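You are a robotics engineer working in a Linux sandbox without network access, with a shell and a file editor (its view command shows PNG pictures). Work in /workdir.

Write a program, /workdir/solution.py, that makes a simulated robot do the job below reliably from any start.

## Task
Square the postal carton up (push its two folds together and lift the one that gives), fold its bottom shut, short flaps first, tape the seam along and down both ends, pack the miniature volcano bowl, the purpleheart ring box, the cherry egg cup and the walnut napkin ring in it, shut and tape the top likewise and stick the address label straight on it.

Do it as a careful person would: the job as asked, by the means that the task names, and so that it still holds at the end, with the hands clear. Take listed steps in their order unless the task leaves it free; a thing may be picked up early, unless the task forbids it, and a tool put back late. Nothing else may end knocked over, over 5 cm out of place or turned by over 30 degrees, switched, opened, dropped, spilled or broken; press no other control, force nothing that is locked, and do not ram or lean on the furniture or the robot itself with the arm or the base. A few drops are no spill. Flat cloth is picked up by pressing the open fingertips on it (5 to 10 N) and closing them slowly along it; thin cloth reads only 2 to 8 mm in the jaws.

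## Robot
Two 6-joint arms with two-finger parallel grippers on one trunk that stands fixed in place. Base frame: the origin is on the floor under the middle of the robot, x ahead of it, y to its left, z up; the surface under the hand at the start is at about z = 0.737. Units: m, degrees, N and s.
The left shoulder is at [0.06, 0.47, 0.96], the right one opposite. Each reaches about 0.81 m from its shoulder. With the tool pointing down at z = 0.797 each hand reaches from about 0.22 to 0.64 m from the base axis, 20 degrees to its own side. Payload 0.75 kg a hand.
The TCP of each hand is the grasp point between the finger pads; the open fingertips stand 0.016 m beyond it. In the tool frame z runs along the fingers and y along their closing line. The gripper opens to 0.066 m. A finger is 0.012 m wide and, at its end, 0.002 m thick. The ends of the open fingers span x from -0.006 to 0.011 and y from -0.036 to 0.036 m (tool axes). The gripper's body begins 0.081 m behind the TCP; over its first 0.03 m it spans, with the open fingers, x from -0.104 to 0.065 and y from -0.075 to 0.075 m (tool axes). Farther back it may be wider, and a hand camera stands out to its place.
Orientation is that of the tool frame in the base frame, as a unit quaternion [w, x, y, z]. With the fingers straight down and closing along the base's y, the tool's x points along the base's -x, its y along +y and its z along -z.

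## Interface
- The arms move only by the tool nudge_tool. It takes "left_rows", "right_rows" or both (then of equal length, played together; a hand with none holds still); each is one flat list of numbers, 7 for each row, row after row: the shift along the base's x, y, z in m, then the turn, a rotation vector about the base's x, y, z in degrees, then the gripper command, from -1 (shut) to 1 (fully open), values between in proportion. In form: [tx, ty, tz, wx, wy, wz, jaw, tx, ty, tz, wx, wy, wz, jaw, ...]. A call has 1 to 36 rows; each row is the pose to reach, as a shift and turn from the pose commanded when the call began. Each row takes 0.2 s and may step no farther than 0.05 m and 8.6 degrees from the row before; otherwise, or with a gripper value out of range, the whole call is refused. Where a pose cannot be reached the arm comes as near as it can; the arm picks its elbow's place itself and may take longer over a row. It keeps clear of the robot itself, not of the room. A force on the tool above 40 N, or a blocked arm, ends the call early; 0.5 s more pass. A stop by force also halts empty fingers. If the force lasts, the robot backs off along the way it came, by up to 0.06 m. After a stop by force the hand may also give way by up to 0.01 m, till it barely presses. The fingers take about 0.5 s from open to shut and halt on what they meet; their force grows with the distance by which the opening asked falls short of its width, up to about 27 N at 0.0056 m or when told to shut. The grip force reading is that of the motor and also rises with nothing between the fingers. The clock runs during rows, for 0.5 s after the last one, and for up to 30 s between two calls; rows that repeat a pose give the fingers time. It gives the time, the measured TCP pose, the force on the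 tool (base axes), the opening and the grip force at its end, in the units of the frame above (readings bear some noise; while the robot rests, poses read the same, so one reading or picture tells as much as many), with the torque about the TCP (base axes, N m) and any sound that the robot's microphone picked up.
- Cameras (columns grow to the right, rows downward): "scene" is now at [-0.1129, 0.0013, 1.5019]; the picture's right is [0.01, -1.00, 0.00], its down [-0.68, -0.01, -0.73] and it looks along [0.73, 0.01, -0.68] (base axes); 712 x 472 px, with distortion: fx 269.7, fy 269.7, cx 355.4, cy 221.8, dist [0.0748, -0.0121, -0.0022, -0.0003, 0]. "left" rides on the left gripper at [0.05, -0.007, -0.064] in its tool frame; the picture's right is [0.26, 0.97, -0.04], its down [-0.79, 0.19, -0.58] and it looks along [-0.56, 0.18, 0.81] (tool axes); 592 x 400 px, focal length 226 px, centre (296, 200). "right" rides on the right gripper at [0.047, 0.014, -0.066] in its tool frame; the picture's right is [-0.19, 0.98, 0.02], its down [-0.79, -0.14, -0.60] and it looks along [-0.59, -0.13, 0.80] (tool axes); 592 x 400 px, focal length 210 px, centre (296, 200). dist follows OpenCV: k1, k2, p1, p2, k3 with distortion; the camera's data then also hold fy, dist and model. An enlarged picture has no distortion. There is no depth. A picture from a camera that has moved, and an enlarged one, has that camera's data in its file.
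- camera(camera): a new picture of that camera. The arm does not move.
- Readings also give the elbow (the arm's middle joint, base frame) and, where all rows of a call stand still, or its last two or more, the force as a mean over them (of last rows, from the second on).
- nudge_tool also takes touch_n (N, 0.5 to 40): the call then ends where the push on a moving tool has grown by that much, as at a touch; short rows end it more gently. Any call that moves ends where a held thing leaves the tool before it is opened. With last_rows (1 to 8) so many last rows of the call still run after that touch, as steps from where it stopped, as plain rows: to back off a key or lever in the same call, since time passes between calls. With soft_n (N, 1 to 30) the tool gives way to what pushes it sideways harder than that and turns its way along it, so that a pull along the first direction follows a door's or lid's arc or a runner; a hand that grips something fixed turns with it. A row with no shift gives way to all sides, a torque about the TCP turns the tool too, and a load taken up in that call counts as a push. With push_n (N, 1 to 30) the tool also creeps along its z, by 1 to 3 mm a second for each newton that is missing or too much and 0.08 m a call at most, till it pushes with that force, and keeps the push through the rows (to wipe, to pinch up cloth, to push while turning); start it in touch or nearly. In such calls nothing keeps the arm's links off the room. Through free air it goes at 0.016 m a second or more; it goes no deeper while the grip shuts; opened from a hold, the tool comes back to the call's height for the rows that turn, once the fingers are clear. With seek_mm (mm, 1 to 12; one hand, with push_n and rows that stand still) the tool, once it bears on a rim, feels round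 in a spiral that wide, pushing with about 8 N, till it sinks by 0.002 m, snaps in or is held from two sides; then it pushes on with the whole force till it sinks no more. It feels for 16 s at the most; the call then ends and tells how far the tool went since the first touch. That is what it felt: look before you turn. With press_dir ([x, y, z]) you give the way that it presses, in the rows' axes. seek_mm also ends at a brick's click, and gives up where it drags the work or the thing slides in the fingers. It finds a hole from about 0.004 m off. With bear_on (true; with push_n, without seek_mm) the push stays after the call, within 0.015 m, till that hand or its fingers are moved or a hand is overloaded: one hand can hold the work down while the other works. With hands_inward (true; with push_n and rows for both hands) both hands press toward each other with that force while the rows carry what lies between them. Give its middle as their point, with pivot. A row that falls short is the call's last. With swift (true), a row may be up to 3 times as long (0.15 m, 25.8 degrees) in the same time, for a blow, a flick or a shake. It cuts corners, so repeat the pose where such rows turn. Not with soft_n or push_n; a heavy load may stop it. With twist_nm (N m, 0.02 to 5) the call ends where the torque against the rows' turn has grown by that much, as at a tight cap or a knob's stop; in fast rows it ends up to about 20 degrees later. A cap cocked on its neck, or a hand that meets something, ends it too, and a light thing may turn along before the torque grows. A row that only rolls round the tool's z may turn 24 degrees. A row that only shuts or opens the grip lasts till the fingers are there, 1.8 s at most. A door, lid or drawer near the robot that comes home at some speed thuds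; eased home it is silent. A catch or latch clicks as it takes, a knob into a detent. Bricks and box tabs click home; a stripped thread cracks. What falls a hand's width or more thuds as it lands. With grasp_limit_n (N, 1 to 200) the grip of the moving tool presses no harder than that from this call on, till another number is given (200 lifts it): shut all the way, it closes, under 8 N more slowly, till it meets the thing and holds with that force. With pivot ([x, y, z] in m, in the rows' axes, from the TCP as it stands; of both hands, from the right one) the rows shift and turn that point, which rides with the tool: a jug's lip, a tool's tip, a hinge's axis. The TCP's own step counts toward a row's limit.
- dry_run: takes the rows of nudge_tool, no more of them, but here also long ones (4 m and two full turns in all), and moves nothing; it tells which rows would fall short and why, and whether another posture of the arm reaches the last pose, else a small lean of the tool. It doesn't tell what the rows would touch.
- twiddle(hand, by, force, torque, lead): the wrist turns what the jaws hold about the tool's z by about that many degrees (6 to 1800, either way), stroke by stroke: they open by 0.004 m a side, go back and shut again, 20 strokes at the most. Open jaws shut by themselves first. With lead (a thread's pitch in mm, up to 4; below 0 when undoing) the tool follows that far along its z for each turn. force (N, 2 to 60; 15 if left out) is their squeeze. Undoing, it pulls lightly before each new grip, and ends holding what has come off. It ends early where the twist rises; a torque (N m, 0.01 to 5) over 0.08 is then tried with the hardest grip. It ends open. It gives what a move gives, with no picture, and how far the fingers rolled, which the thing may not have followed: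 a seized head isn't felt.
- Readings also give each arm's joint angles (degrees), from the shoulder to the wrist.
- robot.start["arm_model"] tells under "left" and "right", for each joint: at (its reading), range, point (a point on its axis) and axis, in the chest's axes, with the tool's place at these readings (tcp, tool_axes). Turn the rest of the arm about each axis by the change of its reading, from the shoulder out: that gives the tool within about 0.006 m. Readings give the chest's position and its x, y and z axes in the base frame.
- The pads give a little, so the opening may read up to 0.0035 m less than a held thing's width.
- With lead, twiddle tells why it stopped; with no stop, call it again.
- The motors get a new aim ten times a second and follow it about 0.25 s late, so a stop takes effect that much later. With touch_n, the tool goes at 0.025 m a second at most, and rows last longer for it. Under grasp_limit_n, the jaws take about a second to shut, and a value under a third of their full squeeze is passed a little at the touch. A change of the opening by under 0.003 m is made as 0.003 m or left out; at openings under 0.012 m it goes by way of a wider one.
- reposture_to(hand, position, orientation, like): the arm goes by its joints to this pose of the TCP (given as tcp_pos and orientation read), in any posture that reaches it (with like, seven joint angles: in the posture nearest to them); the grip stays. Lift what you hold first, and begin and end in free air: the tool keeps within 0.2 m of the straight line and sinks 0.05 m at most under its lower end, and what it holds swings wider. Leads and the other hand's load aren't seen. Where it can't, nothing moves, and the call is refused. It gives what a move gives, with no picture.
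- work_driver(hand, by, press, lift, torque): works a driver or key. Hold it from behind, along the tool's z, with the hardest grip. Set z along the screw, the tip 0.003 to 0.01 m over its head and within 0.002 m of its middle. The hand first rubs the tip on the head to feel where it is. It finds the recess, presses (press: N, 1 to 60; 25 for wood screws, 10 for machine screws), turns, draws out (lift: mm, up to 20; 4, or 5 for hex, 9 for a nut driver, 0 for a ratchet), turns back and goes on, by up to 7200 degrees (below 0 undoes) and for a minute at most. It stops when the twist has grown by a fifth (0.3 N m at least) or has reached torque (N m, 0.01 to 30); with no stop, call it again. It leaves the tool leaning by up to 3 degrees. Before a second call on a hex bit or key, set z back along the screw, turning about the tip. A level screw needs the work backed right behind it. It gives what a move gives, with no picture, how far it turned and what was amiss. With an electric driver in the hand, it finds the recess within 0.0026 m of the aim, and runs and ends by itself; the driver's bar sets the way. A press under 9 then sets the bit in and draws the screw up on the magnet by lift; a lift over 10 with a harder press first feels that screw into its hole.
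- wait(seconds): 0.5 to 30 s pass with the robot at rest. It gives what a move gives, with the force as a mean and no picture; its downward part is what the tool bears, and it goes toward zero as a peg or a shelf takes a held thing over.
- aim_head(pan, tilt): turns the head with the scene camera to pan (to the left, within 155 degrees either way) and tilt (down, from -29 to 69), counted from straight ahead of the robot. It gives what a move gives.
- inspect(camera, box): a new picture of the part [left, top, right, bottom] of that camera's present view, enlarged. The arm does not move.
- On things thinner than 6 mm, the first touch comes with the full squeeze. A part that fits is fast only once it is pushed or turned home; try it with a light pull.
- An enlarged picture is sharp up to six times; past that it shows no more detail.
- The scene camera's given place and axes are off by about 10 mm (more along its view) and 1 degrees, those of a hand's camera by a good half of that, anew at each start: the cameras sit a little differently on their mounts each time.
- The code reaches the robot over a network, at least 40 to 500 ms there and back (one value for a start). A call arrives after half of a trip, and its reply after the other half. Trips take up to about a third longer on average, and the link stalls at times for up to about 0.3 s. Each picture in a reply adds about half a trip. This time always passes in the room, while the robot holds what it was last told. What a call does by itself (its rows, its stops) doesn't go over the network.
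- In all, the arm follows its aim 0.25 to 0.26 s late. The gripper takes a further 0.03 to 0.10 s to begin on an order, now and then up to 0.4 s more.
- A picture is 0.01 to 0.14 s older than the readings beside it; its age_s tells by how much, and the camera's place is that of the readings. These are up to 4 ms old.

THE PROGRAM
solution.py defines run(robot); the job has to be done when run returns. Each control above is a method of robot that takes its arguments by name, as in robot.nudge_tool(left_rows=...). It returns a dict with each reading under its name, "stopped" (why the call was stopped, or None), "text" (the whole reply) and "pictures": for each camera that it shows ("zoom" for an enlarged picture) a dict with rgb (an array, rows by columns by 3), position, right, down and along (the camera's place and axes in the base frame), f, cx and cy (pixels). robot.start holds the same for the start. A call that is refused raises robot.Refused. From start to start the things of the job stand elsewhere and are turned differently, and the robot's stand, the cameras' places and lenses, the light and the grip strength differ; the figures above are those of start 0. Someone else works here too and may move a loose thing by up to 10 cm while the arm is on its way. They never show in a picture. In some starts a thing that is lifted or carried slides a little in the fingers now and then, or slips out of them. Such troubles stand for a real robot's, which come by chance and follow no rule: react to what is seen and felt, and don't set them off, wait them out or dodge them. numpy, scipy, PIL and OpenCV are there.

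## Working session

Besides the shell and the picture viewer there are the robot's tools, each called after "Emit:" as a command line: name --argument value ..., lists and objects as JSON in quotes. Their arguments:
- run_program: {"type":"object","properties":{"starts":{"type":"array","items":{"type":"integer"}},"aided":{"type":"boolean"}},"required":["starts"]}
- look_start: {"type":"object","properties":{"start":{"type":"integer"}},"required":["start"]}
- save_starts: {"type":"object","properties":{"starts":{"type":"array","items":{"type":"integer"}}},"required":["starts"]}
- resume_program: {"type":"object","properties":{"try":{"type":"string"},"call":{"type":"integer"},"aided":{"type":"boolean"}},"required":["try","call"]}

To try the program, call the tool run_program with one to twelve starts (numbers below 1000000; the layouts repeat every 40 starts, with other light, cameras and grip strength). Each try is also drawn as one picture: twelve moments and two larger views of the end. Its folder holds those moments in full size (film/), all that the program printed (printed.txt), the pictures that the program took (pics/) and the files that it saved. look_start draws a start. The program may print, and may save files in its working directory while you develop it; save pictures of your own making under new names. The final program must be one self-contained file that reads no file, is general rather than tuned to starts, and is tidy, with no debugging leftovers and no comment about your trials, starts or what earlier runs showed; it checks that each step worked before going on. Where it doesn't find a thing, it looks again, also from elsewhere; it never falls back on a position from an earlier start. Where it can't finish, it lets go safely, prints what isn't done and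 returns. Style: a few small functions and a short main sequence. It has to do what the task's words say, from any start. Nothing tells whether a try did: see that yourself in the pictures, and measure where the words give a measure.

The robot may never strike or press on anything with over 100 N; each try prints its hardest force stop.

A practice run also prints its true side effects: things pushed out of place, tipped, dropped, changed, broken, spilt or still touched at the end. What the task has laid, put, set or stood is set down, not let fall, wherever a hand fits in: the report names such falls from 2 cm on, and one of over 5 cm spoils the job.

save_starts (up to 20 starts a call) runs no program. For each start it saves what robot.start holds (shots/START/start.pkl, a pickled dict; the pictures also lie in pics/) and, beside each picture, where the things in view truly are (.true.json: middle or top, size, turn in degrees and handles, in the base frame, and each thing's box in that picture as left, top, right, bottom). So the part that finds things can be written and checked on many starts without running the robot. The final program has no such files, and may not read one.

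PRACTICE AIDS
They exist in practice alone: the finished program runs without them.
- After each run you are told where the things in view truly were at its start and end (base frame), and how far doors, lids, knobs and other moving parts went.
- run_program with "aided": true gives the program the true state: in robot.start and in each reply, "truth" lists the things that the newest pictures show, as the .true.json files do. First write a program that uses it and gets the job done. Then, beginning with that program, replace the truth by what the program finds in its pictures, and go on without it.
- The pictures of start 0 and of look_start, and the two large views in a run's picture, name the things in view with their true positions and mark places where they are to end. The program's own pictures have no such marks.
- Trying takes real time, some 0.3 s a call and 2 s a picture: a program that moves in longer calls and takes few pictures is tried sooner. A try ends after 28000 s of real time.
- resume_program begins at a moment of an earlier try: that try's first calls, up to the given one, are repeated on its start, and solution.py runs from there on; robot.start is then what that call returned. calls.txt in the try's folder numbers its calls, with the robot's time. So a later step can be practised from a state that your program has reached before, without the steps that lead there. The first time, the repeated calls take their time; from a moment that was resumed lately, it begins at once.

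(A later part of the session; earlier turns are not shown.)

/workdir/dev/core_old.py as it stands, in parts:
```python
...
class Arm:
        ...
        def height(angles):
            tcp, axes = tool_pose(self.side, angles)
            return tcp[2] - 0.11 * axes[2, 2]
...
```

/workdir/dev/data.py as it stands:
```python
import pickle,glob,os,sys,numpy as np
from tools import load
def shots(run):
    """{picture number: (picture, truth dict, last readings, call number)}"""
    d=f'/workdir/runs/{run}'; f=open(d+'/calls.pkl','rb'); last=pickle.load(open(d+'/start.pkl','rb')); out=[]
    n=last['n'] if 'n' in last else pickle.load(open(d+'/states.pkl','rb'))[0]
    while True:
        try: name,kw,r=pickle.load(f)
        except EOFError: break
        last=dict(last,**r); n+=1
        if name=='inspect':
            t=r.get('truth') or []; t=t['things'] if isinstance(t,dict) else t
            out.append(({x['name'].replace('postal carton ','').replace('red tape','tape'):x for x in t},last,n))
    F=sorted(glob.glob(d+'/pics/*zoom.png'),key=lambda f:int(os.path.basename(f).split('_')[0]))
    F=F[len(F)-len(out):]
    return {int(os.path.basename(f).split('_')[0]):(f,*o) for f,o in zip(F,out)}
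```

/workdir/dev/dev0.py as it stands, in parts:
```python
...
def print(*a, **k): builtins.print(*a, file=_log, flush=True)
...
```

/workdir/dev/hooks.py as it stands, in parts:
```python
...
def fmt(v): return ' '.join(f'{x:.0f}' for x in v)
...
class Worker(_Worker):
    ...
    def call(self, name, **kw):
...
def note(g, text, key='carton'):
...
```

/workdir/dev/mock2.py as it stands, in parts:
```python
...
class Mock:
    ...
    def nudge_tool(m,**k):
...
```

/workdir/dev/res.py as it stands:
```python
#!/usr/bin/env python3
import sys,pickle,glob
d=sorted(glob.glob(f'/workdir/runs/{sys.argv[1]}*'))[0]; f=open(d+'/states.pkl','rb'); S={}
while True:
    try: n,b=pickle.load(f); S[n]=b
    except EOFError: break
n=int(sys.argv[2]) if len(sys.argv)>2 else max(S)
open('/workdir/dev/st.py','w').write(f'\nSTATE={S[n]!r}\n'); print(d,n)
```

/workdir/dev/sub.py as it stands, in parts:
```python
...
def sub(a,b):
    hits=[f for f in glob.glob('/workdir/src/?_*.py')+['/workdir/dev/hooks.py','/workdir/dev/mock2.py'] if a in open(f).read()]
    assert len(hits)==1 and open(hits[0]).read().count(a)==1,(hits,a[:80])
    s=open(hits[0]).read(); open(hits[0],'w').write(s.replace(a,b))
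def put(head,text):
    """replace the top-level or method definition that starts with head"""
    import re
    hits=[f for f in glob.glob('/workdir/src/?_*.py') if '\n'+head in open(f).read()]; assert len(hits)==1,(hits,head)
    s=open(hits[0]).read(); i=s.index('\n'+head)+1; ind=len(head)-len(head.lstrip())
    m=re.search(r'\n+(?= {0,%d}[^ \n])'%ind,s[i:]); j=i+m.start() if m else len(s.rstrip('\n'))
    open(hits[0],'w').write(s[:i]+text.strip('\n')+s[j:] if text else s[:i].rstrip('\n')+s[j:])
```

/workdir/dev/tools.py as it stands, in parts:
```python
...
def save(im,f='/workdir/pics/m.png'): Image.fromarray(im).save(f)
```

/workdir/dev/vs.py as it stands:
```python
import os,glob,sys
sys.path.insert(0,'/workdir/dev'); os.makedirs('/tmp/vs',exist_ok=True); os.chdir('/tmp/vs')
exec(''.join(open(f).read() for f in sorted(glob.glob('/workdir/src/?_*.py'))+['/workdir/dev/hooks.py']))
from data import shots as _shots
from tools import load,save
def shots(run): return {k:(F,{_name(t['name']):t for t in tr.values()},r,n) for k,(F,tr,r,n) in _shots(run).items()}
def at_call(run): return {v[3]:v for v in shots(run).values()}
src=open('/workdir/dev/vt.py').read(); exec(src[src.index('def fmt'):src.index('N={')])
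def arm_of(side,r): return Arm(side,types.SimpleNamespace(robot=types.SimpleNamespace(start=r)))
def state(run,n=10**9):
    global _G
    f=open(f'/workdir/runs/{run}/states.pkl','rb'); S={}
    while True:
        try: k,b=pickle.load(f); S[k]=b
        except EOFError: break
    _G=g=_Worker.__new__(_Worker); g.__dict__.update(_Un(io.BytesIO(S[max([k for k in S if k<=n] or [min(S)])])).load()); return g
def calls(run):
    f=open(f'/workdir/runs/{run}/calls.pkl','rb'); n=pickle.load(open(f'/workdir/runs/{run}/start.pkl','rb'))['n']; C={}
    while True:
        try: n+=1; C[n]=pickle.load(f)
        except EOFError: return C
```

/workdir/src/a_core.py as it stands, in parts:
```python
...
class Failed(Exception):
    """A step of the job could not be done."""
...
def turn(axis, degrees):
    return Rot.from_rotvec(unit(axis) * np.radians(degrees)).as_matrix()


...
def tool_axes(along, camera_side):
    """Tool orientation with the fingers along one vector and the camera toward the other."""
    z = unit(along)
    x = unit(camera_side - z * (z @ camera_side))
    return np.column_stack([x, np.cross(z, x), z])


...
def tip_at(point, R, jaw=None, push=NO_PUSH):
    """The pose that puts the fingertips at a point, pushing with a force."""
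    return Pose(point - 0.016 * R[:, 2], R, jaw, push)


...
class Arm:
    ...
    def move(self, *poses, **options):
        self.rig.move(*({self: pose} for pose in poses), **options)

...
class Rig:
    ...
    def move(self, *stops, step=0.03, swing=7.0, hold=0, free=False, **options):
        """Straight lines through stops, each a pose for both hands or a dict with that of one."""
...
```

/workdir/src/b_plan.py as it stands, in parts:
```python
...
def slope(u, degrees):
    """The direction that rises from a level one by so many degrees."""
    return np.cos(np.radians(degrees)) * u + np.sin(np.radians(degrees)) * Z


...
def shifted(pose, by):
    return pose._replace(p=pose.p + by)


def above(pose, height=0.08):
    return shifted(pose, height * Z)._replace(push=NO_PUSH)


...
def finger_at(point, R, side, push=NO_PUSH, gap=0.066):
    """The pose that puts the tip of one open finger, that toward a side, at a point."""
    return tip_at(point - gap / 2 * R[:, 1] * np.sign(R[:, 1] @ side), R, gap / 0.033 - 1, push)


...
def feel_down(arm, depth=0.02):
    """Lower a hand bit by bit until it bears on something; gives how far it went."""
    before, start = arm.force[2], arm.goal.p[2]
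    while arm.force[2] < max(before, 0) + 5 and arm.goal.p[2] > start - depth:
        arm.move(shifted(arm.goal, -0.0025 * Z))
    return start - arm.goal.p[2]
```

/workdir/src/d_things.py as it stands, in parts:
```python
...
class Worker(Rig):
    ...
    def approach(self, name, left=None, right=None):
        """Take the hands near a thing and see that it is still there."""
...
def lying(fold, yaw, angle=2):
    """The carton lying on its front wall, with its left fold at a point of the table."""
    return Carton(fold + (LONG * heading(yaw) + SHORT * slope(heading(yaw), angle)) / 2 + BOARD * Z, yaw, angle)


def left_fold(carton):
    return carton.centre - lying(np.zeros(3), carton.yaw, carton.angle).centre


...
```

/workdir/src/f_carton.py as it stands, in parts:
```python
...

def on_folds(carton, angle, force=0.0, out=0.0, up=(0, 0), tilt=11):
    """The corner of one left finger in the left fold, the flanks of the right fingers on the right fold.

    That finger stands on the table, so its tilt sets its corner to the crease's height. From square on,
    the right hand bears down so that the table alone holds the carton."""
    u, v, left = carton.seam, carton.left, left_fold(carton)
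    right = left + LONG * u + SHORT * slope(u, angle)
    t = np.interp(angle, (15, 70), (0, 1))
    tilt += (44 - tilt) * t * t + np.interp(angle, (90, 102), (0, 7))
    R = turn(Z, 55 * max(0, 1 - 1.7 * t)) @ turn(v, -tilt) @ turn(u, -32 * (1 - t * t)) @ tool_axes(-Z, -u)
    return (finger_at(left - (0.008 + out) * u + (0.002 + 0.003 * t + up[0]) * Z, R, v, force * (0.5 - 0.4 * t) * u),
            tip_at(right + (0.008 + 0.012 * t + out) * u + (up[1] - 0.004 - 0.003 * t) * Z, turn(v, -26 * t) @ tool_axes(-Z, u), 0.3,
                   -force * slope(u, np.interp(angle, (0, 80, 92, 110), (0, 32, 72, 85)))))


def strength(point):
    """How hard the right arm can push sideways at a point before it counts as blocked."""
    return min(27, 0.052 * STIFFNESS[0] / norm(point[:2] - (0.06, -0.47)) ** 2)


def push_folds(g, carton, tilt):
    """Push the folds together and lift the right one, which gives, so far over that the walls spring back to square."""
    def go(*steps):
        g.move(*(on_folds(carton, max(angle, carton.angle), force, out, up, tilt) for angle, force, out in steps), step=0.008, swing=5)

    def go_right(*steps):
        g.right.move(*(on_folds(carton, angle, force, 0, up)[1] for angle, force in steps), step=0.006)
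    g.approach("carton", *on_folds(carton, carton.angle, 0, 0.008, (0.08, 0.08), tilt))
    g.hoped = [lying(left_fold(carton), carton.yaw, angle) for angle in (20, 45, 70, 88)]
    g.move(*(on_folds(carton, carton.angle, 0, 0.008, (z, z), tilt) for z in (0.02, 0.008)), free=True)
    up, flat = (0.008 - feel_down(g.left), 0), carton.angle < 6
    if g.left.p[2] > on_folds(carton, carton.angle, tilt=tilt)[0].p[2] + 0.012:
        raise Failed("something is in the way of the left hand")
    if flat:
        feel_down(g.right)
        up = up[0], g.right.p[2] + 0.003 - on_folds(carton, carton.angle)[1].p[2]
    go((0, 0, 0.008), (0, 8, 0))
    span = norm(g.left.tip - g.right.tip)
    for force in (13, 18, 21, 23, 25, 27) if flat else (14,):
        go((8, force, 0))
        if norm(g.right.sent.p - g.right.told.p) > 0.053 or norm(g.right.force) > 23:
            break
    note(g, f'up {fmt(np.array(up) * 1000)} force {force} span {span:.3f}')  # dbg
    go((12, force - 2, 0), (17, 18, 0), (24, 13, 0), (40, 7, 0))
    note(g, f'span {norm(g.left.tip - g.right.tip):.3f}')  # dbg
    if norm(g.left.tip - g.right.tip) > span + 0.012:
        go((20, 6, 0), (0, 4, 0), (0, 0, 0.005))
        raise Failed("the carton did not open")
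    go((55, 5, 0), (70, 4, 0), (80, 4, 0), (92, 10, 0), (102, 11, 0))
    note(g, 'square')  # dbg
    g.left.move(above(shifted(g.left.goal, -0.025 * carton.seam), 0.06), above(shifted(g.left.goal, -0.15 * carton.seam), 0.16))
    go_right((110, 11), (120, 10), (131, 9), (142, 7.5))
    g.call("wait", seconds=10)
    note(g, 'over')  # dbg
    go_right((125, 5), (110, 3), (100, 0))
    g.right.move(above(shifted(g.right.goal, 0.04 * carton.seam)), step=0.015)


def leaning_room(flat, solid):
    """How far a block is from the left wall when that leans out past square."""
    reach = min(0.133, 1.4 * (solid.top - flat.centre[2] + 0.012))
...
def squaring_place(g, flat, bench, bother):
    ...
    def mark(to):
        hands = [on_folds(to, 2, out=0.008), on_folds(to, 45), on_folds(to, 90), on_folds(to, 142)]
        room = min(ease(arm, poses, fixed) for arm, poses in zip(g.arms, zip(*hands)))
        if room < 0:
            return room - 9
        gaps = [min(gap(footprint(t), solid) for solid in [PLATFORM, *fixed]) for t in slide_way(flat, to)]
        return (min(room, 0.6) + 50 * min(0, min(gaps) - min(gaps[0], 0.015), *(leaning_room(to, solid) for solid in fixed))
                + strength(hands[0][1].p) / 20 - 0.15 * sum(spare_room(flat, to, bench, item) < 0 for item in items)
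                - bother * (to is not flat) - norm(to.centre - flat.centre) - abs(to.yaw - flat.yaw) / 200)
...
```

```bash
cd /workdir; cat src/b_plan.py; cat dev/b.sh; cat dev/L.sh
```

```text
Solid = namedtuple("Solid", "centre along half round top")
PLATFORM = Solid(np.zeros(3), X, (0.165, 0.7), 0.0, 0.835)
TABLE = Solid(np.zeros(3), X, (2, 2), 0.0, 0.75)
TABLE_BACK = Solid(np.array([0.89, 0, 0]), X, (0.2, 1), 0.0, 1.01)
FINGER = np.array([(x * s, y, z, r) for s in (1, -1) for x, y, z, r in (
    (4, 1, 14, 2), (7, 4, 0, 4.5), (9, 7, -15, 7.5), (11, 12, -35, 12), (13, 12, -58, 13))]) / 1000
BODY = np.array([(0, y, z, 18) for y in range(-60, 61, 30) for z in (-89, -118)] + [
    (0, 0, -150, 35), (0, 0, -195, 38), (-42, 0, -125, 18), (-88, 0, -120, 26), (52, 0, -78, 12)]) / 1000


def heading(degrees):
    return turn(Z, degrees) @ X


def bearing(v):
    return np.degrees(np.arctan2(v[1], v[0]))


def slope(u, degrees):
    """The direction that rises from a level one by so many degrees."""
    return np.cos(np.radians(degrees)) * u + np.sin(np.radians(degrees)) * Z


def axes(along):
    """Level axes: along, to its left, and up."""
    return np.array([[along[0], -along[1], 0], [along[1], along[0], 0], [0, 0, 1]])


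def balls(pose):
    """The hand as a set of balls: their centres and radii."""
    finger = FINGER + [0, (pose.jaw + 1) * 0.0165, 0, 0]
    both = np.vstack([finger, finger * [1, -1, 1, 1], BODY])
    return pose.p + both[:, :3] @ pose.R.T, both[:, 3]


def distance(points, solid):
    """How far points are from an upright block with rounded corners."""
    d = np.abs((points - solid.centre) @ axes(solid.along))[..., :2] - solid.half
    side = norm(np.maximum(d, 0), axis=-1) + np.minimum(d.max(-1), 0) - solid.round
    over = points[..., 2] - solid.top
    return np.hypot(np.maximum(side, 0), np.maximum(over, 0)) + np.minimum(np.maximum(side, over), 0)


def clearance(pose, solids):
    centres, radii = balls(pose)
    return min(((distance(centres, solid) - radii).min() for solid in solids), default=1)


def ease(arm, poses, solids=()):
    """Above 0 if the arm reaches these poses and touches nothing; 1 with room to spare."""
    worst = 1.0
    for pose in poses:
        q = arm.angles(pose)
        if margin(q) < 0:
            return -9.0
        worst = min(worst, margin(q) / 10, (q[3] - 18) / 20, (q[5] - 15) / 12, (165 - abs(q[4])) / 15,
                    (clearance(pose, [PLATFORM]) - 0.011) / 0.005, clearance(pose, solids) / 0.015)
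    return worst


def shifted(pose, by):
    return pose._replace(p=pose.p + by)


def above(pose, height=0.08):
    return shifted(pose, height * Z)._replace(push=NO_PUSH)


def moved(pose, R, about, to):
    """A pose that rides on a thing which turns about a point and takes that point to another."""
    return pose._replace(p=to + R @ (pose.p - about), R=R @ pose.R, push=R @ pose.push)


def finger_at(point, R, side, push=NO_PUSH, gap=0.066):
    """The pose that puts the tip of one open finger, that toward a side, at a point."""
    return tip_at(point - gap / 2 * R[:, 1] * np.sign(R[:, 1] @ side), R, gap / 0.033 - 1, push)


def gap(a, b):
    """The level gap from the outline of one block to another block."""
    edge = np.linspace(-1, 1, 13)
    outline = np.array([(*p, 0) for t in edge for s in (-1, 1) for p in ((t, s), (s, t))]) * [*a.half, 0]
    return distance(a.centre + outline @ axes(a.along).T, b._replace(top=9)).min() - a.round


def bounds(parts, yaw):
    """The upright block around some parts."""
    points = corners(parts) @ turn(Z, yaw)
    low, high = points.min(0), points.max(0)
    half = (high - low)[:2] / 2
    radius = half.min() if parts[0].shape[1] > 4 else 0.0
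    return Solid(turn(Z, yaw) @ (*low[:2] + half, low[2]), heading(yaw), half - radius, radius, high[2])


def free_way(arm, pose, solids):
    """The rows that take an arm to a pose by its joints, with the shoulder raised as far as the room asks."""
    q, jaw, solids = arm.angles(pose), arm.goal.jaw if pose.jaw is None else pose.jaw, [PLATFORM, TABLE, *solids]
    if margin(q) < 0:
        raise Failed(f"a place is out of the {arm.side} arm's reach")

    def leg(a, b):
        poses = [arm.pose(angles) for angles in np.linspace(a, b, 9)]
        count = max(strides(*pair, 0.04 / 8, 7.5 / 8) for pair in zip(poses, poses[1:]))
        return [arm.pose(angles)._replace(jaw=jaw) for angles in np.linspace(a, b, count + 1)[1:]]
    ends, ways = [(end.p, clearance(end, solids)) for end in (arm.goal, pose._replace(jaw=jaw))], []
    for lifts in sorted(product((0, 7, 15, 25), repeat=2), key=sum):
        stops = [arm.q, *(np.array([arm.q, q]) - np.outer(lifts, np.eye(7)[1])), q]
        way = [row for a, b in zip(stops, stops[1:]) if norm(a - b) > 0 for row in leg(a, b)] or [pose._replace(jaw=jaw)]
        lack = max(min(0.035, *(room + 0.15 * norm(row.p - p) for p, room in ends)) - clearance(row, solids) for row in way)
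        if lack < 0.004:
            return way
        ways.append((lack + sum(lifts) / 5000, way))
    log('  !! tight swing', arm.side, round(1000 * min(w[0] for w in ways)))  # dbg
    return min(ways, key=lambda way: way[0])[1]


def feel_down(arm, depth=0.02):
    """Lower a hand bit by bit until it bears on something; gives how far it went."""
    before, start = arm.force[2], arm.goal.p[2]
    while arm.force[2] < max(before, 0) + 5 and arm.goal.p[2] > start - depth:
        arm.move(shifted(arm.goal, -0.0025 * Z))
    return start - arm.goal.p[2]
#!/bin/bash
# usage: b.sh [STOP] [RUN CALL]   (dev build)   |  b.sh final
cd /workdir
if [ "$1" == final ]; then cat src/?_*.py | grep -v '# dbg$' > solution.py
else cat src/?_*.py dev/hooks.py > solution.py; echo "STOP = ${1:-99}" >> solution.py
 [ -n "$2" ] && { dev/res.py $2 $3; cat dev/st.py >> solution.py; }
fi
python3 -m py_compile solution.py
#!/bin/bash
# L.sh RUN_startN [from-regex [to-regex]] : log part;  no regex = digest
f=/workdir/runs/$1/log.txt
if [ -z "$2" ]; then grep -E "^== .* #[1-9]|FAILED|!|search|calib|table|ABORT|DONE|Error|Failed" $f | sed 's/<[^>]*> //g' | grep -vE "0.00 0.00|pack_one #1|tip_over #1" | cut -c1-${W:-140}
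else sed -n "/$2/,/${3:-ZZZ}/p" $f | sed 's/<a rip[^>]*> /R /g' | cut -c1-${W:-160}; fi
```

```bash
cd /workdir; cat runs/094_start11/printed.txt | cut -c1-260; python3 -c "
from PIL import Image
import glob
fs=sorted(glob.glob('runs/094_start11/pics/*.png'))
ims=[Image.open(f).convert('RGB') for f in fs]
print(ims[0].size)
w,h=400,333
M=Image.new('RGB',(w*4,h*3))
for i,im in enumerate(ims): M.paste(im.resize((w,h)),((i%4)*w,(i//4)*h))
M.save('pics/m.png')"
```

```text
start [ 373. -171.  903.] [-1.7, -2.6, 23.6] [('', [0.38, -0.086, 0.746], 2, None), ('left wall', [0.381, 0.029, 0.826], None, 98.7), ('right wall', [0.379, -0.184, 0.818], None, 98.7), ('back wall', [0.38, -0.069, 0.898], None, 81.3)]
left [ 373. -171.  903.] [-0.9, -1.2, 23.6] [('', [0.38, -0.086, 0.742], 0, None), ('left wall', [0.38, 0.03, 0.818], None, 96.8), ('right wall', [0.379, -0.184, 0.818], None, 96.8), ('back wall', [0.38, -0.068, 0.894], None, 83.2)]
left [ 373. -171.  903.] [0.3, -2.1, 22.6] [('', [0.38, -0.086, 0.742], 0, None), ('right wall', [0.379, -0.184, 0.818], None, 96.9), ('back wall', [0.38, -0.068, 0.894], None, 83.1), ('left wall', [0.38, 0.03, 0.818], None, 96.9)]
left [ 373. -171.  903.] [-1.7, -2.1, 23.6] [('', [0.38, -0.086, 0.742], 0, None), ('right wall', [0.379, -0.184, 0.818], None, 96.9), ('back wall', [0.38, -0.068, 0.894], None, 83.1), ('left wall', [0.38, 0.03, 0.818], None, 96.9)]
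right [ 373. -153.  898.] [-2.0, -3.9, 9.0] [('', [0.379, -0.085, 0.742], 0, None), ('right wall', [0.379, -0.172, 0.816], None, 105.3), ('back wall', [0.38, -0.045, 0.89], None, 74.7), ('left wall', [0.38, 0.041, 0.816], None, 105.3)]
right [ 371. -138.  890.] [0.9, 1.8, 19.2] [('', [0.379, -0.085, 0.742], 0, None), ('right wall', [0.379, -0.165, 0.814], None, 111.3), ('back wall', [0.38, -0.031, 0.885], None, 68.7), ('left wall', [0.38, 0.049, 0.813], None, 111.3)]
right [ 368. -128.  867.] [-1.0, -1.0, 4.5] [('', [0.375, -0.118, 0.742], 0, None), ('right wall', [0.376, -0.177, 0.802], None, 129.7), ('back wall', [0.374, -0.022, 0.861], None, 50.3), ('left wall', [0.373, 0.036, 0.8], None, 129.7)]
right [ 370. -120.  857.] [-6.2, -8.9, 6.9] [('', [0.377, -0.119, 0.742], 0, None), ('right wall', [0.377, -0.172, 0.798], None, 135.0), ('back wall', [0.375, -0.013, 0.851], None, 45.0), ('left wall', [0.375, 0.04, 0.795], None, 135.0)]
right [ 376. -112.  857.] [-3.3, -11.0, 17.3] [('', [0.379, -0.111, 0.742], 0, None), ('right wall', [0.38, -0.164, 0.798], None, 135.0), ('back wall', [0.378, -0.005, 0.851], None, 45.0), ('left wall', [0.377, 0.048, 0.795], None, 135.0)]
right [ 381. -102.  857.] [-3.4, -10.4, 26.5] [('', [0.381, -0.101, 0.742], 0, None), ('right wall', [0.382, -0.154, 0.798], None, 135.0), ('back wall', [0.379, 0.005, 0.851], None, 45.0), ('left wall', [0.378, 0.058, 0.795], None, 135.0)]
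right [ 383. -101.  857.] [-6.3, -16.9, 28.5] [('', [0.382, -0.1, 0.742], 0, None), ('right wall', [0.383, -0.153, 0.798], None, 135.0), ('back wall', [0.379, 0.007, 0.851], None, 45.0), ('left wall', [0.378, 0.06, 0.795], None, 135.0)]
(712, 475)
```

View /workdir/pics/m.png

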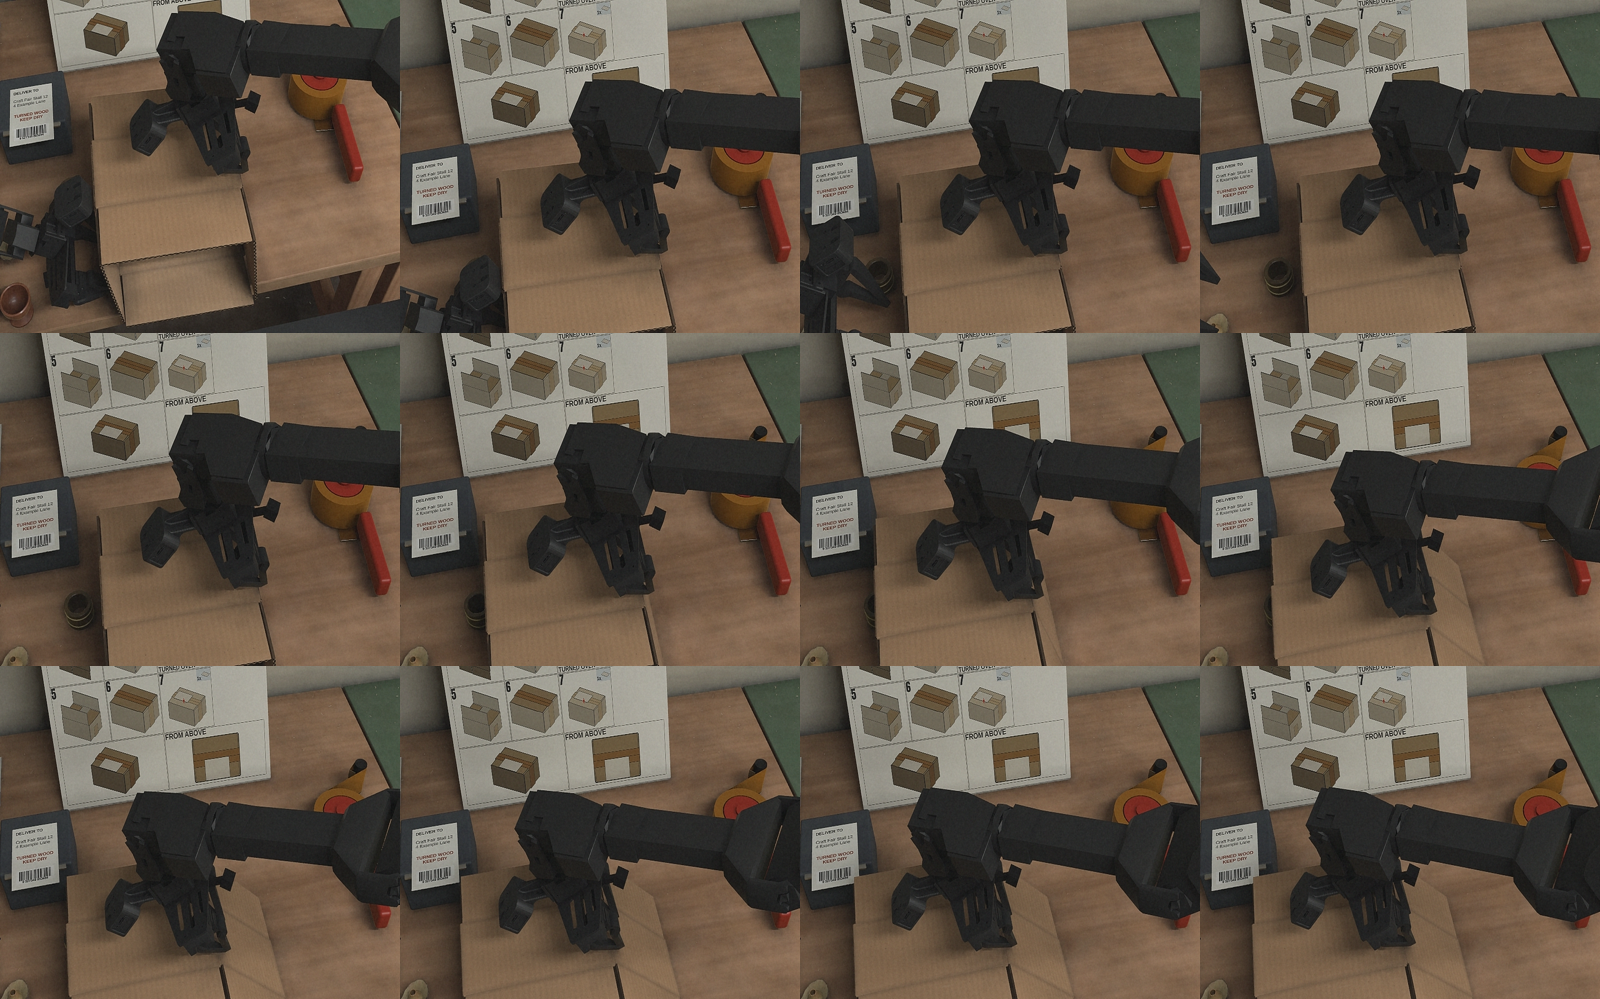

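```bash
cd /workdir/dev; cat > t20.py <<'E'
from vs import *
import sys
C=calls('092_start11'); k=int(sys.argv[1])
print(np.round(np.array(C[204][1]['right_rows']).reshape(-1,7)[:,:3]*1000).astype(int).tolist())
open('/workdir/solution.py','w').write('''
import numpy as np
LEFT=np.array(%r).reshape(-1,7); RIGHT=np.array(%r).reshape(-1,7)
def show(robot,tag):
    r=robot.inspect(camera="scene",box=[250,130,430,280]); tr=r["truth"]; tr=tr["things"] if isinstance(tr,dict) else tr
    print(tag,np.round(np.array(r["right_tcp_pos"])*1000),r["right_contact_force"],[(t["name"][14:],t["centre"],t.get("tilt"),t.get("now")) for t in tr if t["name"].endswith(("carton","right wall"))])
def run(robot):
    robot.nudge_tool(left_rows=LEFT.ravel().tolist())
    robot.nudge_tool(right_rows=RIGHT[:%d].ravel().tolist()); show(robot,"right")
'''%(np.round(C[203][1]['left_rows'],5).tolist(),np.round(C[204][1]['right_rows'],5).tolist(),k))
E
OMP_NUM_THREADS=1 python3 t20.py 6; sed -n 198,208p ../runs/092_start11/calls.txt | cut -c1-150; head -c 300 ../runs/094_start11/calls.txt; grep -n "resum" -r ../runs/094_start11/*.txt | head -3
```

```text
[[0, 4, -2], [0, 9, -3], [1, 13, -5], [1, 18, -7], [1, 22, -9], [1, 27, -11], [1, 32, -13], [1, 36, -15], [1, 41, -17], [1, 46, -20], [1, 50, -24], [1, 55, -27], [1, 59, -30], [1, 64, -33], [1, 68, -37], [1, 72, -41], [1, 76, -45], [1, 80, -49], [1, 84, -53]]
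198 331.3 s inspect
199 334.9 s nudge_tool
200 335.1 s inspect
201 340.3 s nudge_tool
202 340.5 s inspect
203 343.1 s nudge_tool
204 347.7 s nudge_tool
205 358.4 s wait
206 358.5 s inspect
207 363.4 s nudge_tool
208 365.3 s nudge_tool
1 1.2 s aim_head
2 1.4 s camera
3 4.2 s nudge_tool
4 4.3 s inspect
5 4.7 s inspect
6 4.9 s inspect
7 5.2 s inspect
8 5.5 s inspect
9 8.0 s nudge_tool
10 8.1 s inspect
11 10.9 s nudge_tool
12 11.1 s inspect
13 15.8 s nudge_tool
14 17.6 s nudge_tool
15 17.8 s inspect
16 20.9 s nudge_tool
17 21.1 s ins
```

Emit:
resume_program --try "092_start11" --call 202 --aided true

```text
start 11: the program crashed; ended at 345 s after 3 calls; force stops 0; side effects: pk carton right is still touched; picture: runs/095_start11/film.png
truly, at the start (base frame, m): miniature volcano bowl middle [0.407, 0.194, 0.75], turned -32.0 degrees; postal carton inside top [0.457, -0.085, 0.818], turned -111.0 degrees; purpleheart ring box middle [0.321, -0.002, 0.759], turned 169.0 degrees; cherry egg cup middle [0.407, 0.093, 0.759], turned -57.0 degrees; walnut napkin ring middle [0.47, 0.09, 0.755], turned -8.0 degrees; address label middle [0.586, 0.148, 0.815], turned -89.0 degrees; postal carton back bottom flap middle [0.363, -0.21, 0.751], turned to 0.0 degrees (shut 90.0, open 0.0); postal carton back wall middle [0.446, -0.241, 0.751], turned to 178.0 degrees (shut 90.0, open 0.0); postal carton front bottom flap middle [0.416, -0.07, 0.742], turned to 0.0 degrees (shut 90.0, open 0.0); postal carton left bottom flap middle [0.43, -0.043, 0.748], turned to 0.0 degrees (shut 90.0, open 0.0); jaw screw middle [0.384, 0.27, 0.774], turned -166.0 degrees; postal carton left wall middle [0.509, -0.073, 0.748], turned to 2.0 degrees (shut 90.0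, open 0.0); postal carton back top flap middle [0.529, -0.272, 0.751], turned to 0.0 degrees (shut 90.0, open 0.0); postal carton front top flap middle [0.582, -0.132, 0.742], turned to 0.0 degrees (shut 90.0, open 0.0); postal carton left top flap middle [0.589, -0.102, 0.748], turned to 0.0 degrees (shut 90.0, open 0.0); screw rack middle [0.473, 0.292, 0.758], turned -76.0 degrees
truly, at the end (base frame, m): postal carton middle [0.379, -0.091, 0.742], turned -91.0 degrees; miniature volcano bowl middle [0.407, 0.194, 0.75], turned -32.0 degrees; purpleheart ring box middle [0.303, 0.254, 0.759], turned -91.0 degrees; cherry egg cup middle [0.307, 0.18, 0.759], turned -58.0 degrees; walnut napkin ring middle [0.47, 0.09, 0.755], turned -8.0 degrees; address label middle [0.586, 0.148, 0.815], turned -89.0 degrees; postal carton right wall middle [0.378, -0.166, 0.813], turned to 114.5 degrees (shut 90.0, open 0.0); postal carton back wall middle [0.38, -0.028, 0.882], turned to 65.5 degrees (shut 90.0, open 0.0); postal carton right bottom flap middle [0.293, -0.165, 0.812], turned to 0.0 degrees (shut 90.0, open 0.0); postal carton right top flap middle [0.463, -0.167, 0.812], turned to -0.0 degrees (shut 90.0, open 0.0); postal carton back bottom flap middle [0.291, -0.027, 0.882], turned to 0.0 degrees (shut 90.0, open 0.0); postal carton back top flap middle [0.469, -0.029, 0.882], turned to 0.0 degrees (shut 90.0, open 0.0); postal carton left wall middle [0.381, 0.047, 0.811], turned to 114.5 degrees (shut 90.0, open 0.0); postal carton front bottom flap middle [0.29, -0.09, 0.742], turned to 0.4 degrees (shut 90.0, open 0.0); postal carton left bottom flap middle [0.296, 0.047, 0.812], turned to 1.4 degrees (shut 90.0, open 0.0); postal carton front top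 flap middle [0.468, -0.092, 0.742], turned to 0.1 degrees (shut 90.0, open 0.0)
truly, parts that move: postal carton back bottom flap turns from 90 (shut) to 0 (open) degrees: 0 at the start, 0 to 0 on the way, 0 at the end; postal carton back wall turns from 90 (shut) to 0 (open) degrees: 178 at the start, 65.5 to 178 on the way, 65.5 at the end; postal carton front bottom flap turns from 90 (shut) to 0 (open) degrees: 0 at the start, 0 to 0.4 on the way, 0.4 at the end; postal carton left bottom flap turns from 90 (shut) to 0 (open) degrees: 0 at the start, 0 to 2 on the way, 1.4 at the end; postal carton left wall turns from 90 (shut) to 0 (open) degrees: 2 at the start, 2 to 114.5 on the way, 114.5 at the end; postal carton back top flap turns from 90 (shut) to 0 (open) degrees: 0 at the start, 0 to 0 on the way, 0 at the end; postal carton front top flap turns from 90 (shut) to 0 (open) degrees: 0 at the start, 0 to 0.1 on the way, 0.1 at the end; postal carton left top flap turns from 90 (shut) to 0 (open) degrees: 0 at the start, 0 to 0 on the way, 0 at the end
Traceback (most recent call last):
  File "solution.py", line 9, in run
    robot.nudge_tool(right_rows=RIGHT[:6].ravel().tolist()); show(robot,"right")
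                                                             ~~~~^^^^^^^^^^^^^^^
  File "solution.py", line 6, in show
    print(tag,np.round(np.array(r["right_tcp_pos"])*1000),r["right_contact_force"],[(t["name"][14:],t["centre"],t.get("tilt"),t.get("now")) for t in tr if t["name"].endswith(("carton","right wall"))])
                                ~^^^^^^^^^^^^^^^^^
KeyError: 'right_tcp_pos'
```

```bash
cd /workdir/dev; cp -r ../src /tmp/src_092; cat sub.py; cat > /tmp/e.py <<'E'
from sub import *
put('def on_folds(','''def on_folds(carton, angle, force=0.0, out=0.0, up=(0, 0), tilt=11):
    """The corner of one left finger in the left fold, the flanks of the right fingers on the right fold.

    That finger stands on the table, so its tilt sets its corner to the crease's height."""
    u, v, left = carton.seam, carton.left, left_fold(carton)
    right = left + LONG * u + SHORT * slope(u, angle)
    t = np.interp(angle, (15, 70), (0, 1))
    tilt += (44 - tilt) * t * t + np.interp(angle, (90, 102), (0, 7))
    R = turn(Z, 55 * max(0, 1 - 1.7 * t)) @ turn(v, -tilt) @ turn(u, -32 * (1 - t * t)) @ tool_axes(-Z, -u)
    return (finger_at(left - (0.008 + out) * u + (0.002 + 0.003 * t + up[0]) * Z, R, v, force * (0.5 - 0.4 * t) * u),
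            tip_at(right + (0.008 + 0.012 * t + out) * u + (up[1] - 0.004 - 0.003 * t) * Z, turn(v, -26 * t) @ tool_axes(-Z, u), 0.3,
                   -force * slope(u, 0.4 * angle)))


def astride(carton, angle, force=0.0, down=0.0, out=0.0):
    """The right fingers astride the raised fold: one pushes the right wall, the other bears down on the upper one."""
    u, (along, _, rise) = carton.seam, slope(X, max(angle, 65))
    tip = left_fold(carton) + (LONG + out + (BOARD - 0.024 * along) / rise) * u + SHORT * slope(u, angle) - 0.024 * Z
    return finger_at(tip, tool_axes(slope(-u, -65), -carton.left), u, -force * u - down * Z)
''')
put('def push_folds(','''def push_folds(g, carton, tilt):
    """Push the folds together and lift the right one, which gives. The left finger stays as a stop."""
    def go(*steps):
        g.move(*(on_folds(carton, max(angle, carton.angle), force, out, up, tilt) for angle, force, out in steps), step=0.008, swing=5)
    g.approach("carton", *on_folds(carton, carton.angle, 0, 0.008, (0.08, 0.08), tilt))
    g.hoped = [lying(left_fold(carton), carton.yaw, angle) for angle in (20, 45, 70, 88)]
    g.move(*(on_folds(carton, carton.angle, 0, 0.008, (z, z), tilt) for z in (0.02, 0.008)), free=True)
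    up, flat = (0.008 - feel_down(g.left), 0), carton.angle < 6
    if g.left.p[2] > on_folds(carton, carton.angle, tilt=tilt)[0].p[2] + 0.012:
        raise Failed("something is in the way of the left hand")
    if flat:
        feel_down(g.right)
        up = up[0], g.right.p[2] + 0.003 - on_folds(carton, carton.angle)[1].p[2]
    go((0, 0, 0.008), (0, 8, 0))
    span = norm(g.left.tip - g.right.tip)
    for force in (13, 18, 21, 23, 25, 27) if flat else (14,):
        go((8, force, 0))
        if norm(g.right.sent.p - g.right.told.p) > 0.053 or norm(g.right.force) > 23:
            break
    note(g, f'up {fmt(np.array(up) * 1000)} force {force} span {span:.3f}')  # dbg
    go((12, force - 2, 0), (17, 18, 0), (24, 13, 0), (40, 7, 0))
    note(g, f'span {norm(g.left.tip - g.right.tip):.3f}')  # dbg
    if norm(g.left.tip - g.right.tip) > span + 0.012:
        go((20, 6, 0), (0, 4, 0), (0, 0, 0.005))
        raise Failed("the carton did not open")
    go((55, 5, 0), (70, 4, 0))
    g.right.move(*(on_folds(carton, max(angle, carton.angle), 0, out)[1] for angle, out in ((57, 0), (44, 0.002), (30, 0.01))), step=0.012)
    bend_over(g, carton, up)


def bend_over(g, carton, up):
    """Lean the walls so far over that they spring back to square. Past square the stop has to go, and the table holds the carton."""
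    def right(angle, *push):
        return astride(carton, max(angle, carton.angle), *push)
    g.right.move(above(g.right.goal, 0.06), above(right(30, 0, 0, 0.012), 0.06), free=True)
    note(g, 'rest')  # dbg
    g.right.move(right(30, 0, 0, 0.012), right(30, 7), right(45, 6), right(58, 5), right(70, 4), step=0.008)
    note(g, 'fork')  # dbg
    g.move(*((on_folds(carton, step[0], 8, 0, up)[0], right(*step)) for step in ((80, 4), (92, 4, 6), (102, 3, 15))), step=0.008)
    note(g, 'square')  # dbg
    g.left.move(above(shifted(g.left.goal, -0.025 * carton.seam), 0.06), above(shifted(g.left.goal, -0.15 * carton.seam), 0.16))
    g.right.move(right(112, 0, 16), right(124, 0, 11), right(137, 0, 8), step=0.006)
    g.call("wait", seconds=10)
    note(g, 'over')  # dbg
    g.right.move(right(124, 0, 5), right(110, 0, 3), right(100), step=0.006)
    g.right.move(above(shifted(g.right.goal, 0.02 * carton.seam), 0.012), above(shifted(g.right.goal, 0.04 * carton.seam)), step=0.015)
''')
sub('''        hands = [on_folds(to, 2, out=0.008), on_folds(to, 45), on_folds(to, 90), on_folds(to, 142)]''',
'''        hands = [on_folds(to, 2, out=0.008), on_folds(to, 45), on_folds(to, 70), *((on_folds(to, 102)[0], astride(to, a)) for a in (30, 137))]''')
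E
python3 /tmp/e.py 2>&1 | tail -3 || true; PYTHONPATH=$PYTHONPATH; cp /tmp/e.py ./e_tmp.py; git -C /workdir status >/dev/null 2>&1; grep -n "def astride" ../src/f_carton.py
```

```text
import glob
def sub(a,b):
    hits=[f for f in glob.glob('/workdir/src/?_*.py')+['/workdir/dev/hooks.py','/workdir/dev/mock2.py'] if a in open(f).read()]
    assert len(hits)==1 and open(hits[0]).read().count(a)==1,(hits,a[:80])
    s=open(hits[0]).read(); open(hits[0],'w').write(s.replace(a,b))
def put(head,text):
    """replace the top-level or method definition that starts with head"""
    import re
    hits=[f for f in glob.glob('/workdir/src/?_*.py') if '\n'+head in open(f).read()]; assert len(hits)==1,(hits,head)
    s=open(hits[0]).read(); i=s.index('\n'+head)+1; ind=len(head)-len(head.lstrip())
    m=re.search(r'\n+(?= {0,%d}[^ \n])'%ind,s[i:]); j=i+m.start() if m else len(s.rstrip('\n'))
    open(hits[0],'w').write(s[:i]+text.strip('\n')+s[j:] if text else s[:i].rstrip('\n')+s[j:])
  File "/tmp/e.py", line 1, in <module>
    from sub import *
ModuleNotFoundError: No module named 'sub'
```

```bash
cd /workdir/dev; python3 e_tmp.py; rm e_tmp.py; cat hooks.py | head -80; cat M.sh
```

```text
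import io, json, pickle, traceback, types, time
_calls = open('calls.pkl', 'wb'); _log = open('log.txt', 'w'); _states = open('states.pkl', 'wb')
np.set_printoptions(precision=4, suppress=True, linewidth=200)
STATE = None; STOP = 99; MAXTRY = 9; NOTES = True
def log(*a, **k): print(*a, file=_log, flush=True, **k)
def V(*a): return np.array(a, float)
def fmt(v): return ' '.join(f'{x:.0f}' for x in v)
class _Pk(pickle.Pickler):
    def persistent_id(self, o):
        if isinstance(o, Rig): return '_G'
        return o.__name__ if isinstance(o, (type, types.FunctionType)) and globals().get(o.__name__) is o else None
class _Un(pickle.Unpickler):
    def persistent_load(self, k): return globals()[k]
def _name(n):
    for k in (*ITEMS, 'tape gun'):
        if n.endswith(k) and 'goal' not in n: return k
    return n.replace('postal carton ', '').replace('address ', '')
_Worker = Worker
class Worker(_Worker):
    def __init__(self, robot):
        globals()['_G'] = self; self.truth = {}; self.n = 0; self.clock = 0
        if STATE: self.robot = robot; self.__dict__.update(_Un(io.BytesIO(STATE)).load())
        else: self.robot = robot; self.take(robot.start); super().__init__(robot)
        pickle.dump(dict({k: v for k, v in robot.start.items() if k != 'pictures'}, n=self.n if STATE else 0), open('start.pkl', 'wb'))
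    def take(self, r):
        tr = r.get("truth") or []
        for t in (tr['things'] if isinstance(tr, dict) else tr): t['n'] = self.n; self.truth[_name(t['name'])] = t
    def call(self, name, **kw):
        self.n += 1
        try: r = super().call(name, **kw)
        except self.robot.Refused as e: log('  ! refused', self.n, name, str(e)[:150]); pickle.dump(('refused', kw, {}), _calls); raise
        self.take(r); self.clock = r.get('clock', self.clock)
        pickle.dump((name, kw, {k: v for k, v in r.items() if k != 'pictures'}), _calls); _calls.flush()
        if name not in ('inspect', 'camera'):
            extra = [l.split('; the commanded')[0][:130] for l in r['text'].split('\n') if l and not l.startswith(('left_', 'right_', 'left joints', 'right joints', 'chest', 'head', 'clock', 'stops so far'))]
            for l in extra: log(f'<{l[7:]}>', end=' ') if l.startswith('heard') else log('  !', self.n, l)
        return r
    def play(self, poses, free, options):
        for a in poses:
            q = a.q; worst = 99; sing = 99
            for P in poses[a]:
                q2 = a.angles(P); worst = min(worst, margin(q2)); q = q if q2 is None else q2; sing = min(sing, abs(q[5]))
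            if worst < 1 or sing < 8: log('  !! limit', self.n + 1, a.side, round(worst), 'sing', round(sing), fmt(q), where())
        return super().play(poses, free, options)
def where():
    return '/'.join(f'{f.name}:{f.lineno}' for f in traceback.extract_stack() if f.name not in ('<module>', 'run', 'until', 'move', 'swing', 'play', 'where', 'go', 'approach', 'nudge_tool', 'call'))[-40:]
def true_carton(g):
    T = {k: t for k, t in g.truth.items() if t['n'] == g.n}
    if 'postal carton' not in T: return None
    t = T['postal carton']; W = [T[k] for k in ('left wall', 'right wall', 'back wall') if k in T]
    c = (V(*t['centre']) + V(*T['back wall']['centre'])) / 2 if 'back wall' in T else None
    return c, t, (180 - W[0]['now'] if 'back' in W[0]['name'] else W[0]['now']) if W else -1, ' '.join(sorted(''.join(w[0] for w in k.split()[:2][::-1]) + f"{v['now']:.0f}" for k, v in T.items() if k.endswith('flap') and abs(v['now']) > 2))
def seen(g, name, thing, match):
    s = f'  {g.n} {name} {match:.2f} {fmt(V(*thing.place[:2]) * 1000)} {fmt(thing.place[2:3] if name != "carton" else thing.place[2:])}'
    if name == 'carton':
        tc = true_carton(g)
        if tc: s += f" | e {fmt((thing.place[:2] - tc[0][:2]) * 1000) if tc[0] is not None else '?'} yaw {tc[1]['yaw']:.0f} tilt {tc[1]['tilt']} a {tc[2]:.0f} {tc[3]}"
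    else:
        t = g.truth.get('label' if 'label' in name else name)
        if t and t['n'] == g.n: s += f" | e {fmt((V(*thing.place[:2]) - t['centre'][:2]) * 1000)} yaw {t.get('yaw', 0):.0f}" + (f" TILT {t['tilt']}" if t.get('tilt') else '')
        if name in ITEMS and match > .45 and (not t or t['n'] != g.n or norm(V(*thing.place[:2]) - t['centre'][:2]) < .004): return
    log(s)
def note(g, text, key='carton'):
    if not NOTES: return log(f'  {g.n} {text}')
    P = {'carton': V(.41, -.13, .84), 'label': g.left.tip}.get(key)
    if P is None: P = min((a.tip for a in g.arms), key=lambda p: p[2])
    g.look(P, .22 if key in ('carton', 'tape gun') else .12); s = ''
    if key == 'carton':
        tc = true_carton(g)
        if tc: s = f"{fmt(V(*tc[1]['centre']) * 1000)} yaw {tc[1]['yaw']:.0f} tilt {tc[1]['tilt']} a {tc[2]:.0f} {tc[3]}"
    elif key in g.truth and g.truth[key]['n'] == g.n:
        t = g.truth[key]; s = f"{fmt(V(*t['centre']) * 1000)} yaw {t.get('yaw', 0):.0f} tilt {t.get('tilt')} z {fmt((V(*t['foot_top_z']) - g.table) * 1000)} tip {fmt((P - g.table * Z) * 1000)}"
    log(f'  {g.n} {text}:', s, *(f"| {a.side[0]} {fmt((a.p - a.goal.p) * 1000)} F {fmt(a.force)} g {a.gap * 1000:.0f}" for a, p in zip(g.arms, PARK) if norm(a.p - p.p) > .05))
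def gun_true(g, guess):
    t = g.truth['tape gun']; c = V(*t['centre']); h = V(*t['handles'][0]) - c
    def res(w):
        R = Rot.from_rotvec(w).as_matrix() @ guess
        return np.r_[(R @ V(-.093, -.018, 0) - h) / .0006, (np.degrees(np.arccos(np.clip(R[2, 2], -1, 1))) - t['tilt']) / .4, (np.abs(R[2]) @ V(.307, .125, .058) - np.diff(t['foot_top_z'])) / .001, np.cross(R[:,1],g.right.R[:,1]) * 40]
    return c, Rot.from_rotvec(min((least_squares(res, g.right.R[:,1]*k + 1e-3) for k in (-.7,0,.7)),key=lambda r:r.cost).x).as_matrix() @ guess
#!/bin/bash
cd /workdir; echo ${@:-0 1 2 3 4 5 6 7 8 9 10 11 14 15 17 18 19 23 25 26 28} | tr ' ' '\n' | OMP_NUM_THREADS=1 xargs -P2 -I{} sh -c "python3 dev/mock2.py {} 2>&1 | grep -E '!!|ABORT|rror|FAIL|line ' | sed 's/^/{}/'"
```

```bash
cd /workdir; dev/b.sh 1; time dev/M.sh 1 11 15 21 23 26
```

```text
15  !! near left napkin ring 3 76/make_room:1067/shift_item:858/put:817
15  !! near left napkin ring 3 76/make_room:1067/shift_item:858/put:820
15  !! near left label feeder -3 tip_over:1215/carry_box:1183
15  !! near left screw rack 0 tip_over:1215/carry_box:1185
15  !! near left screw rack 3 pack_one:915/shift_item:857/pick:802
26  !! near left label feeder -6 6/make_room:1067/shift_item:857/pick:802
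real	1m3.655s
user	1m58.895s
sys	0m0.374s
```

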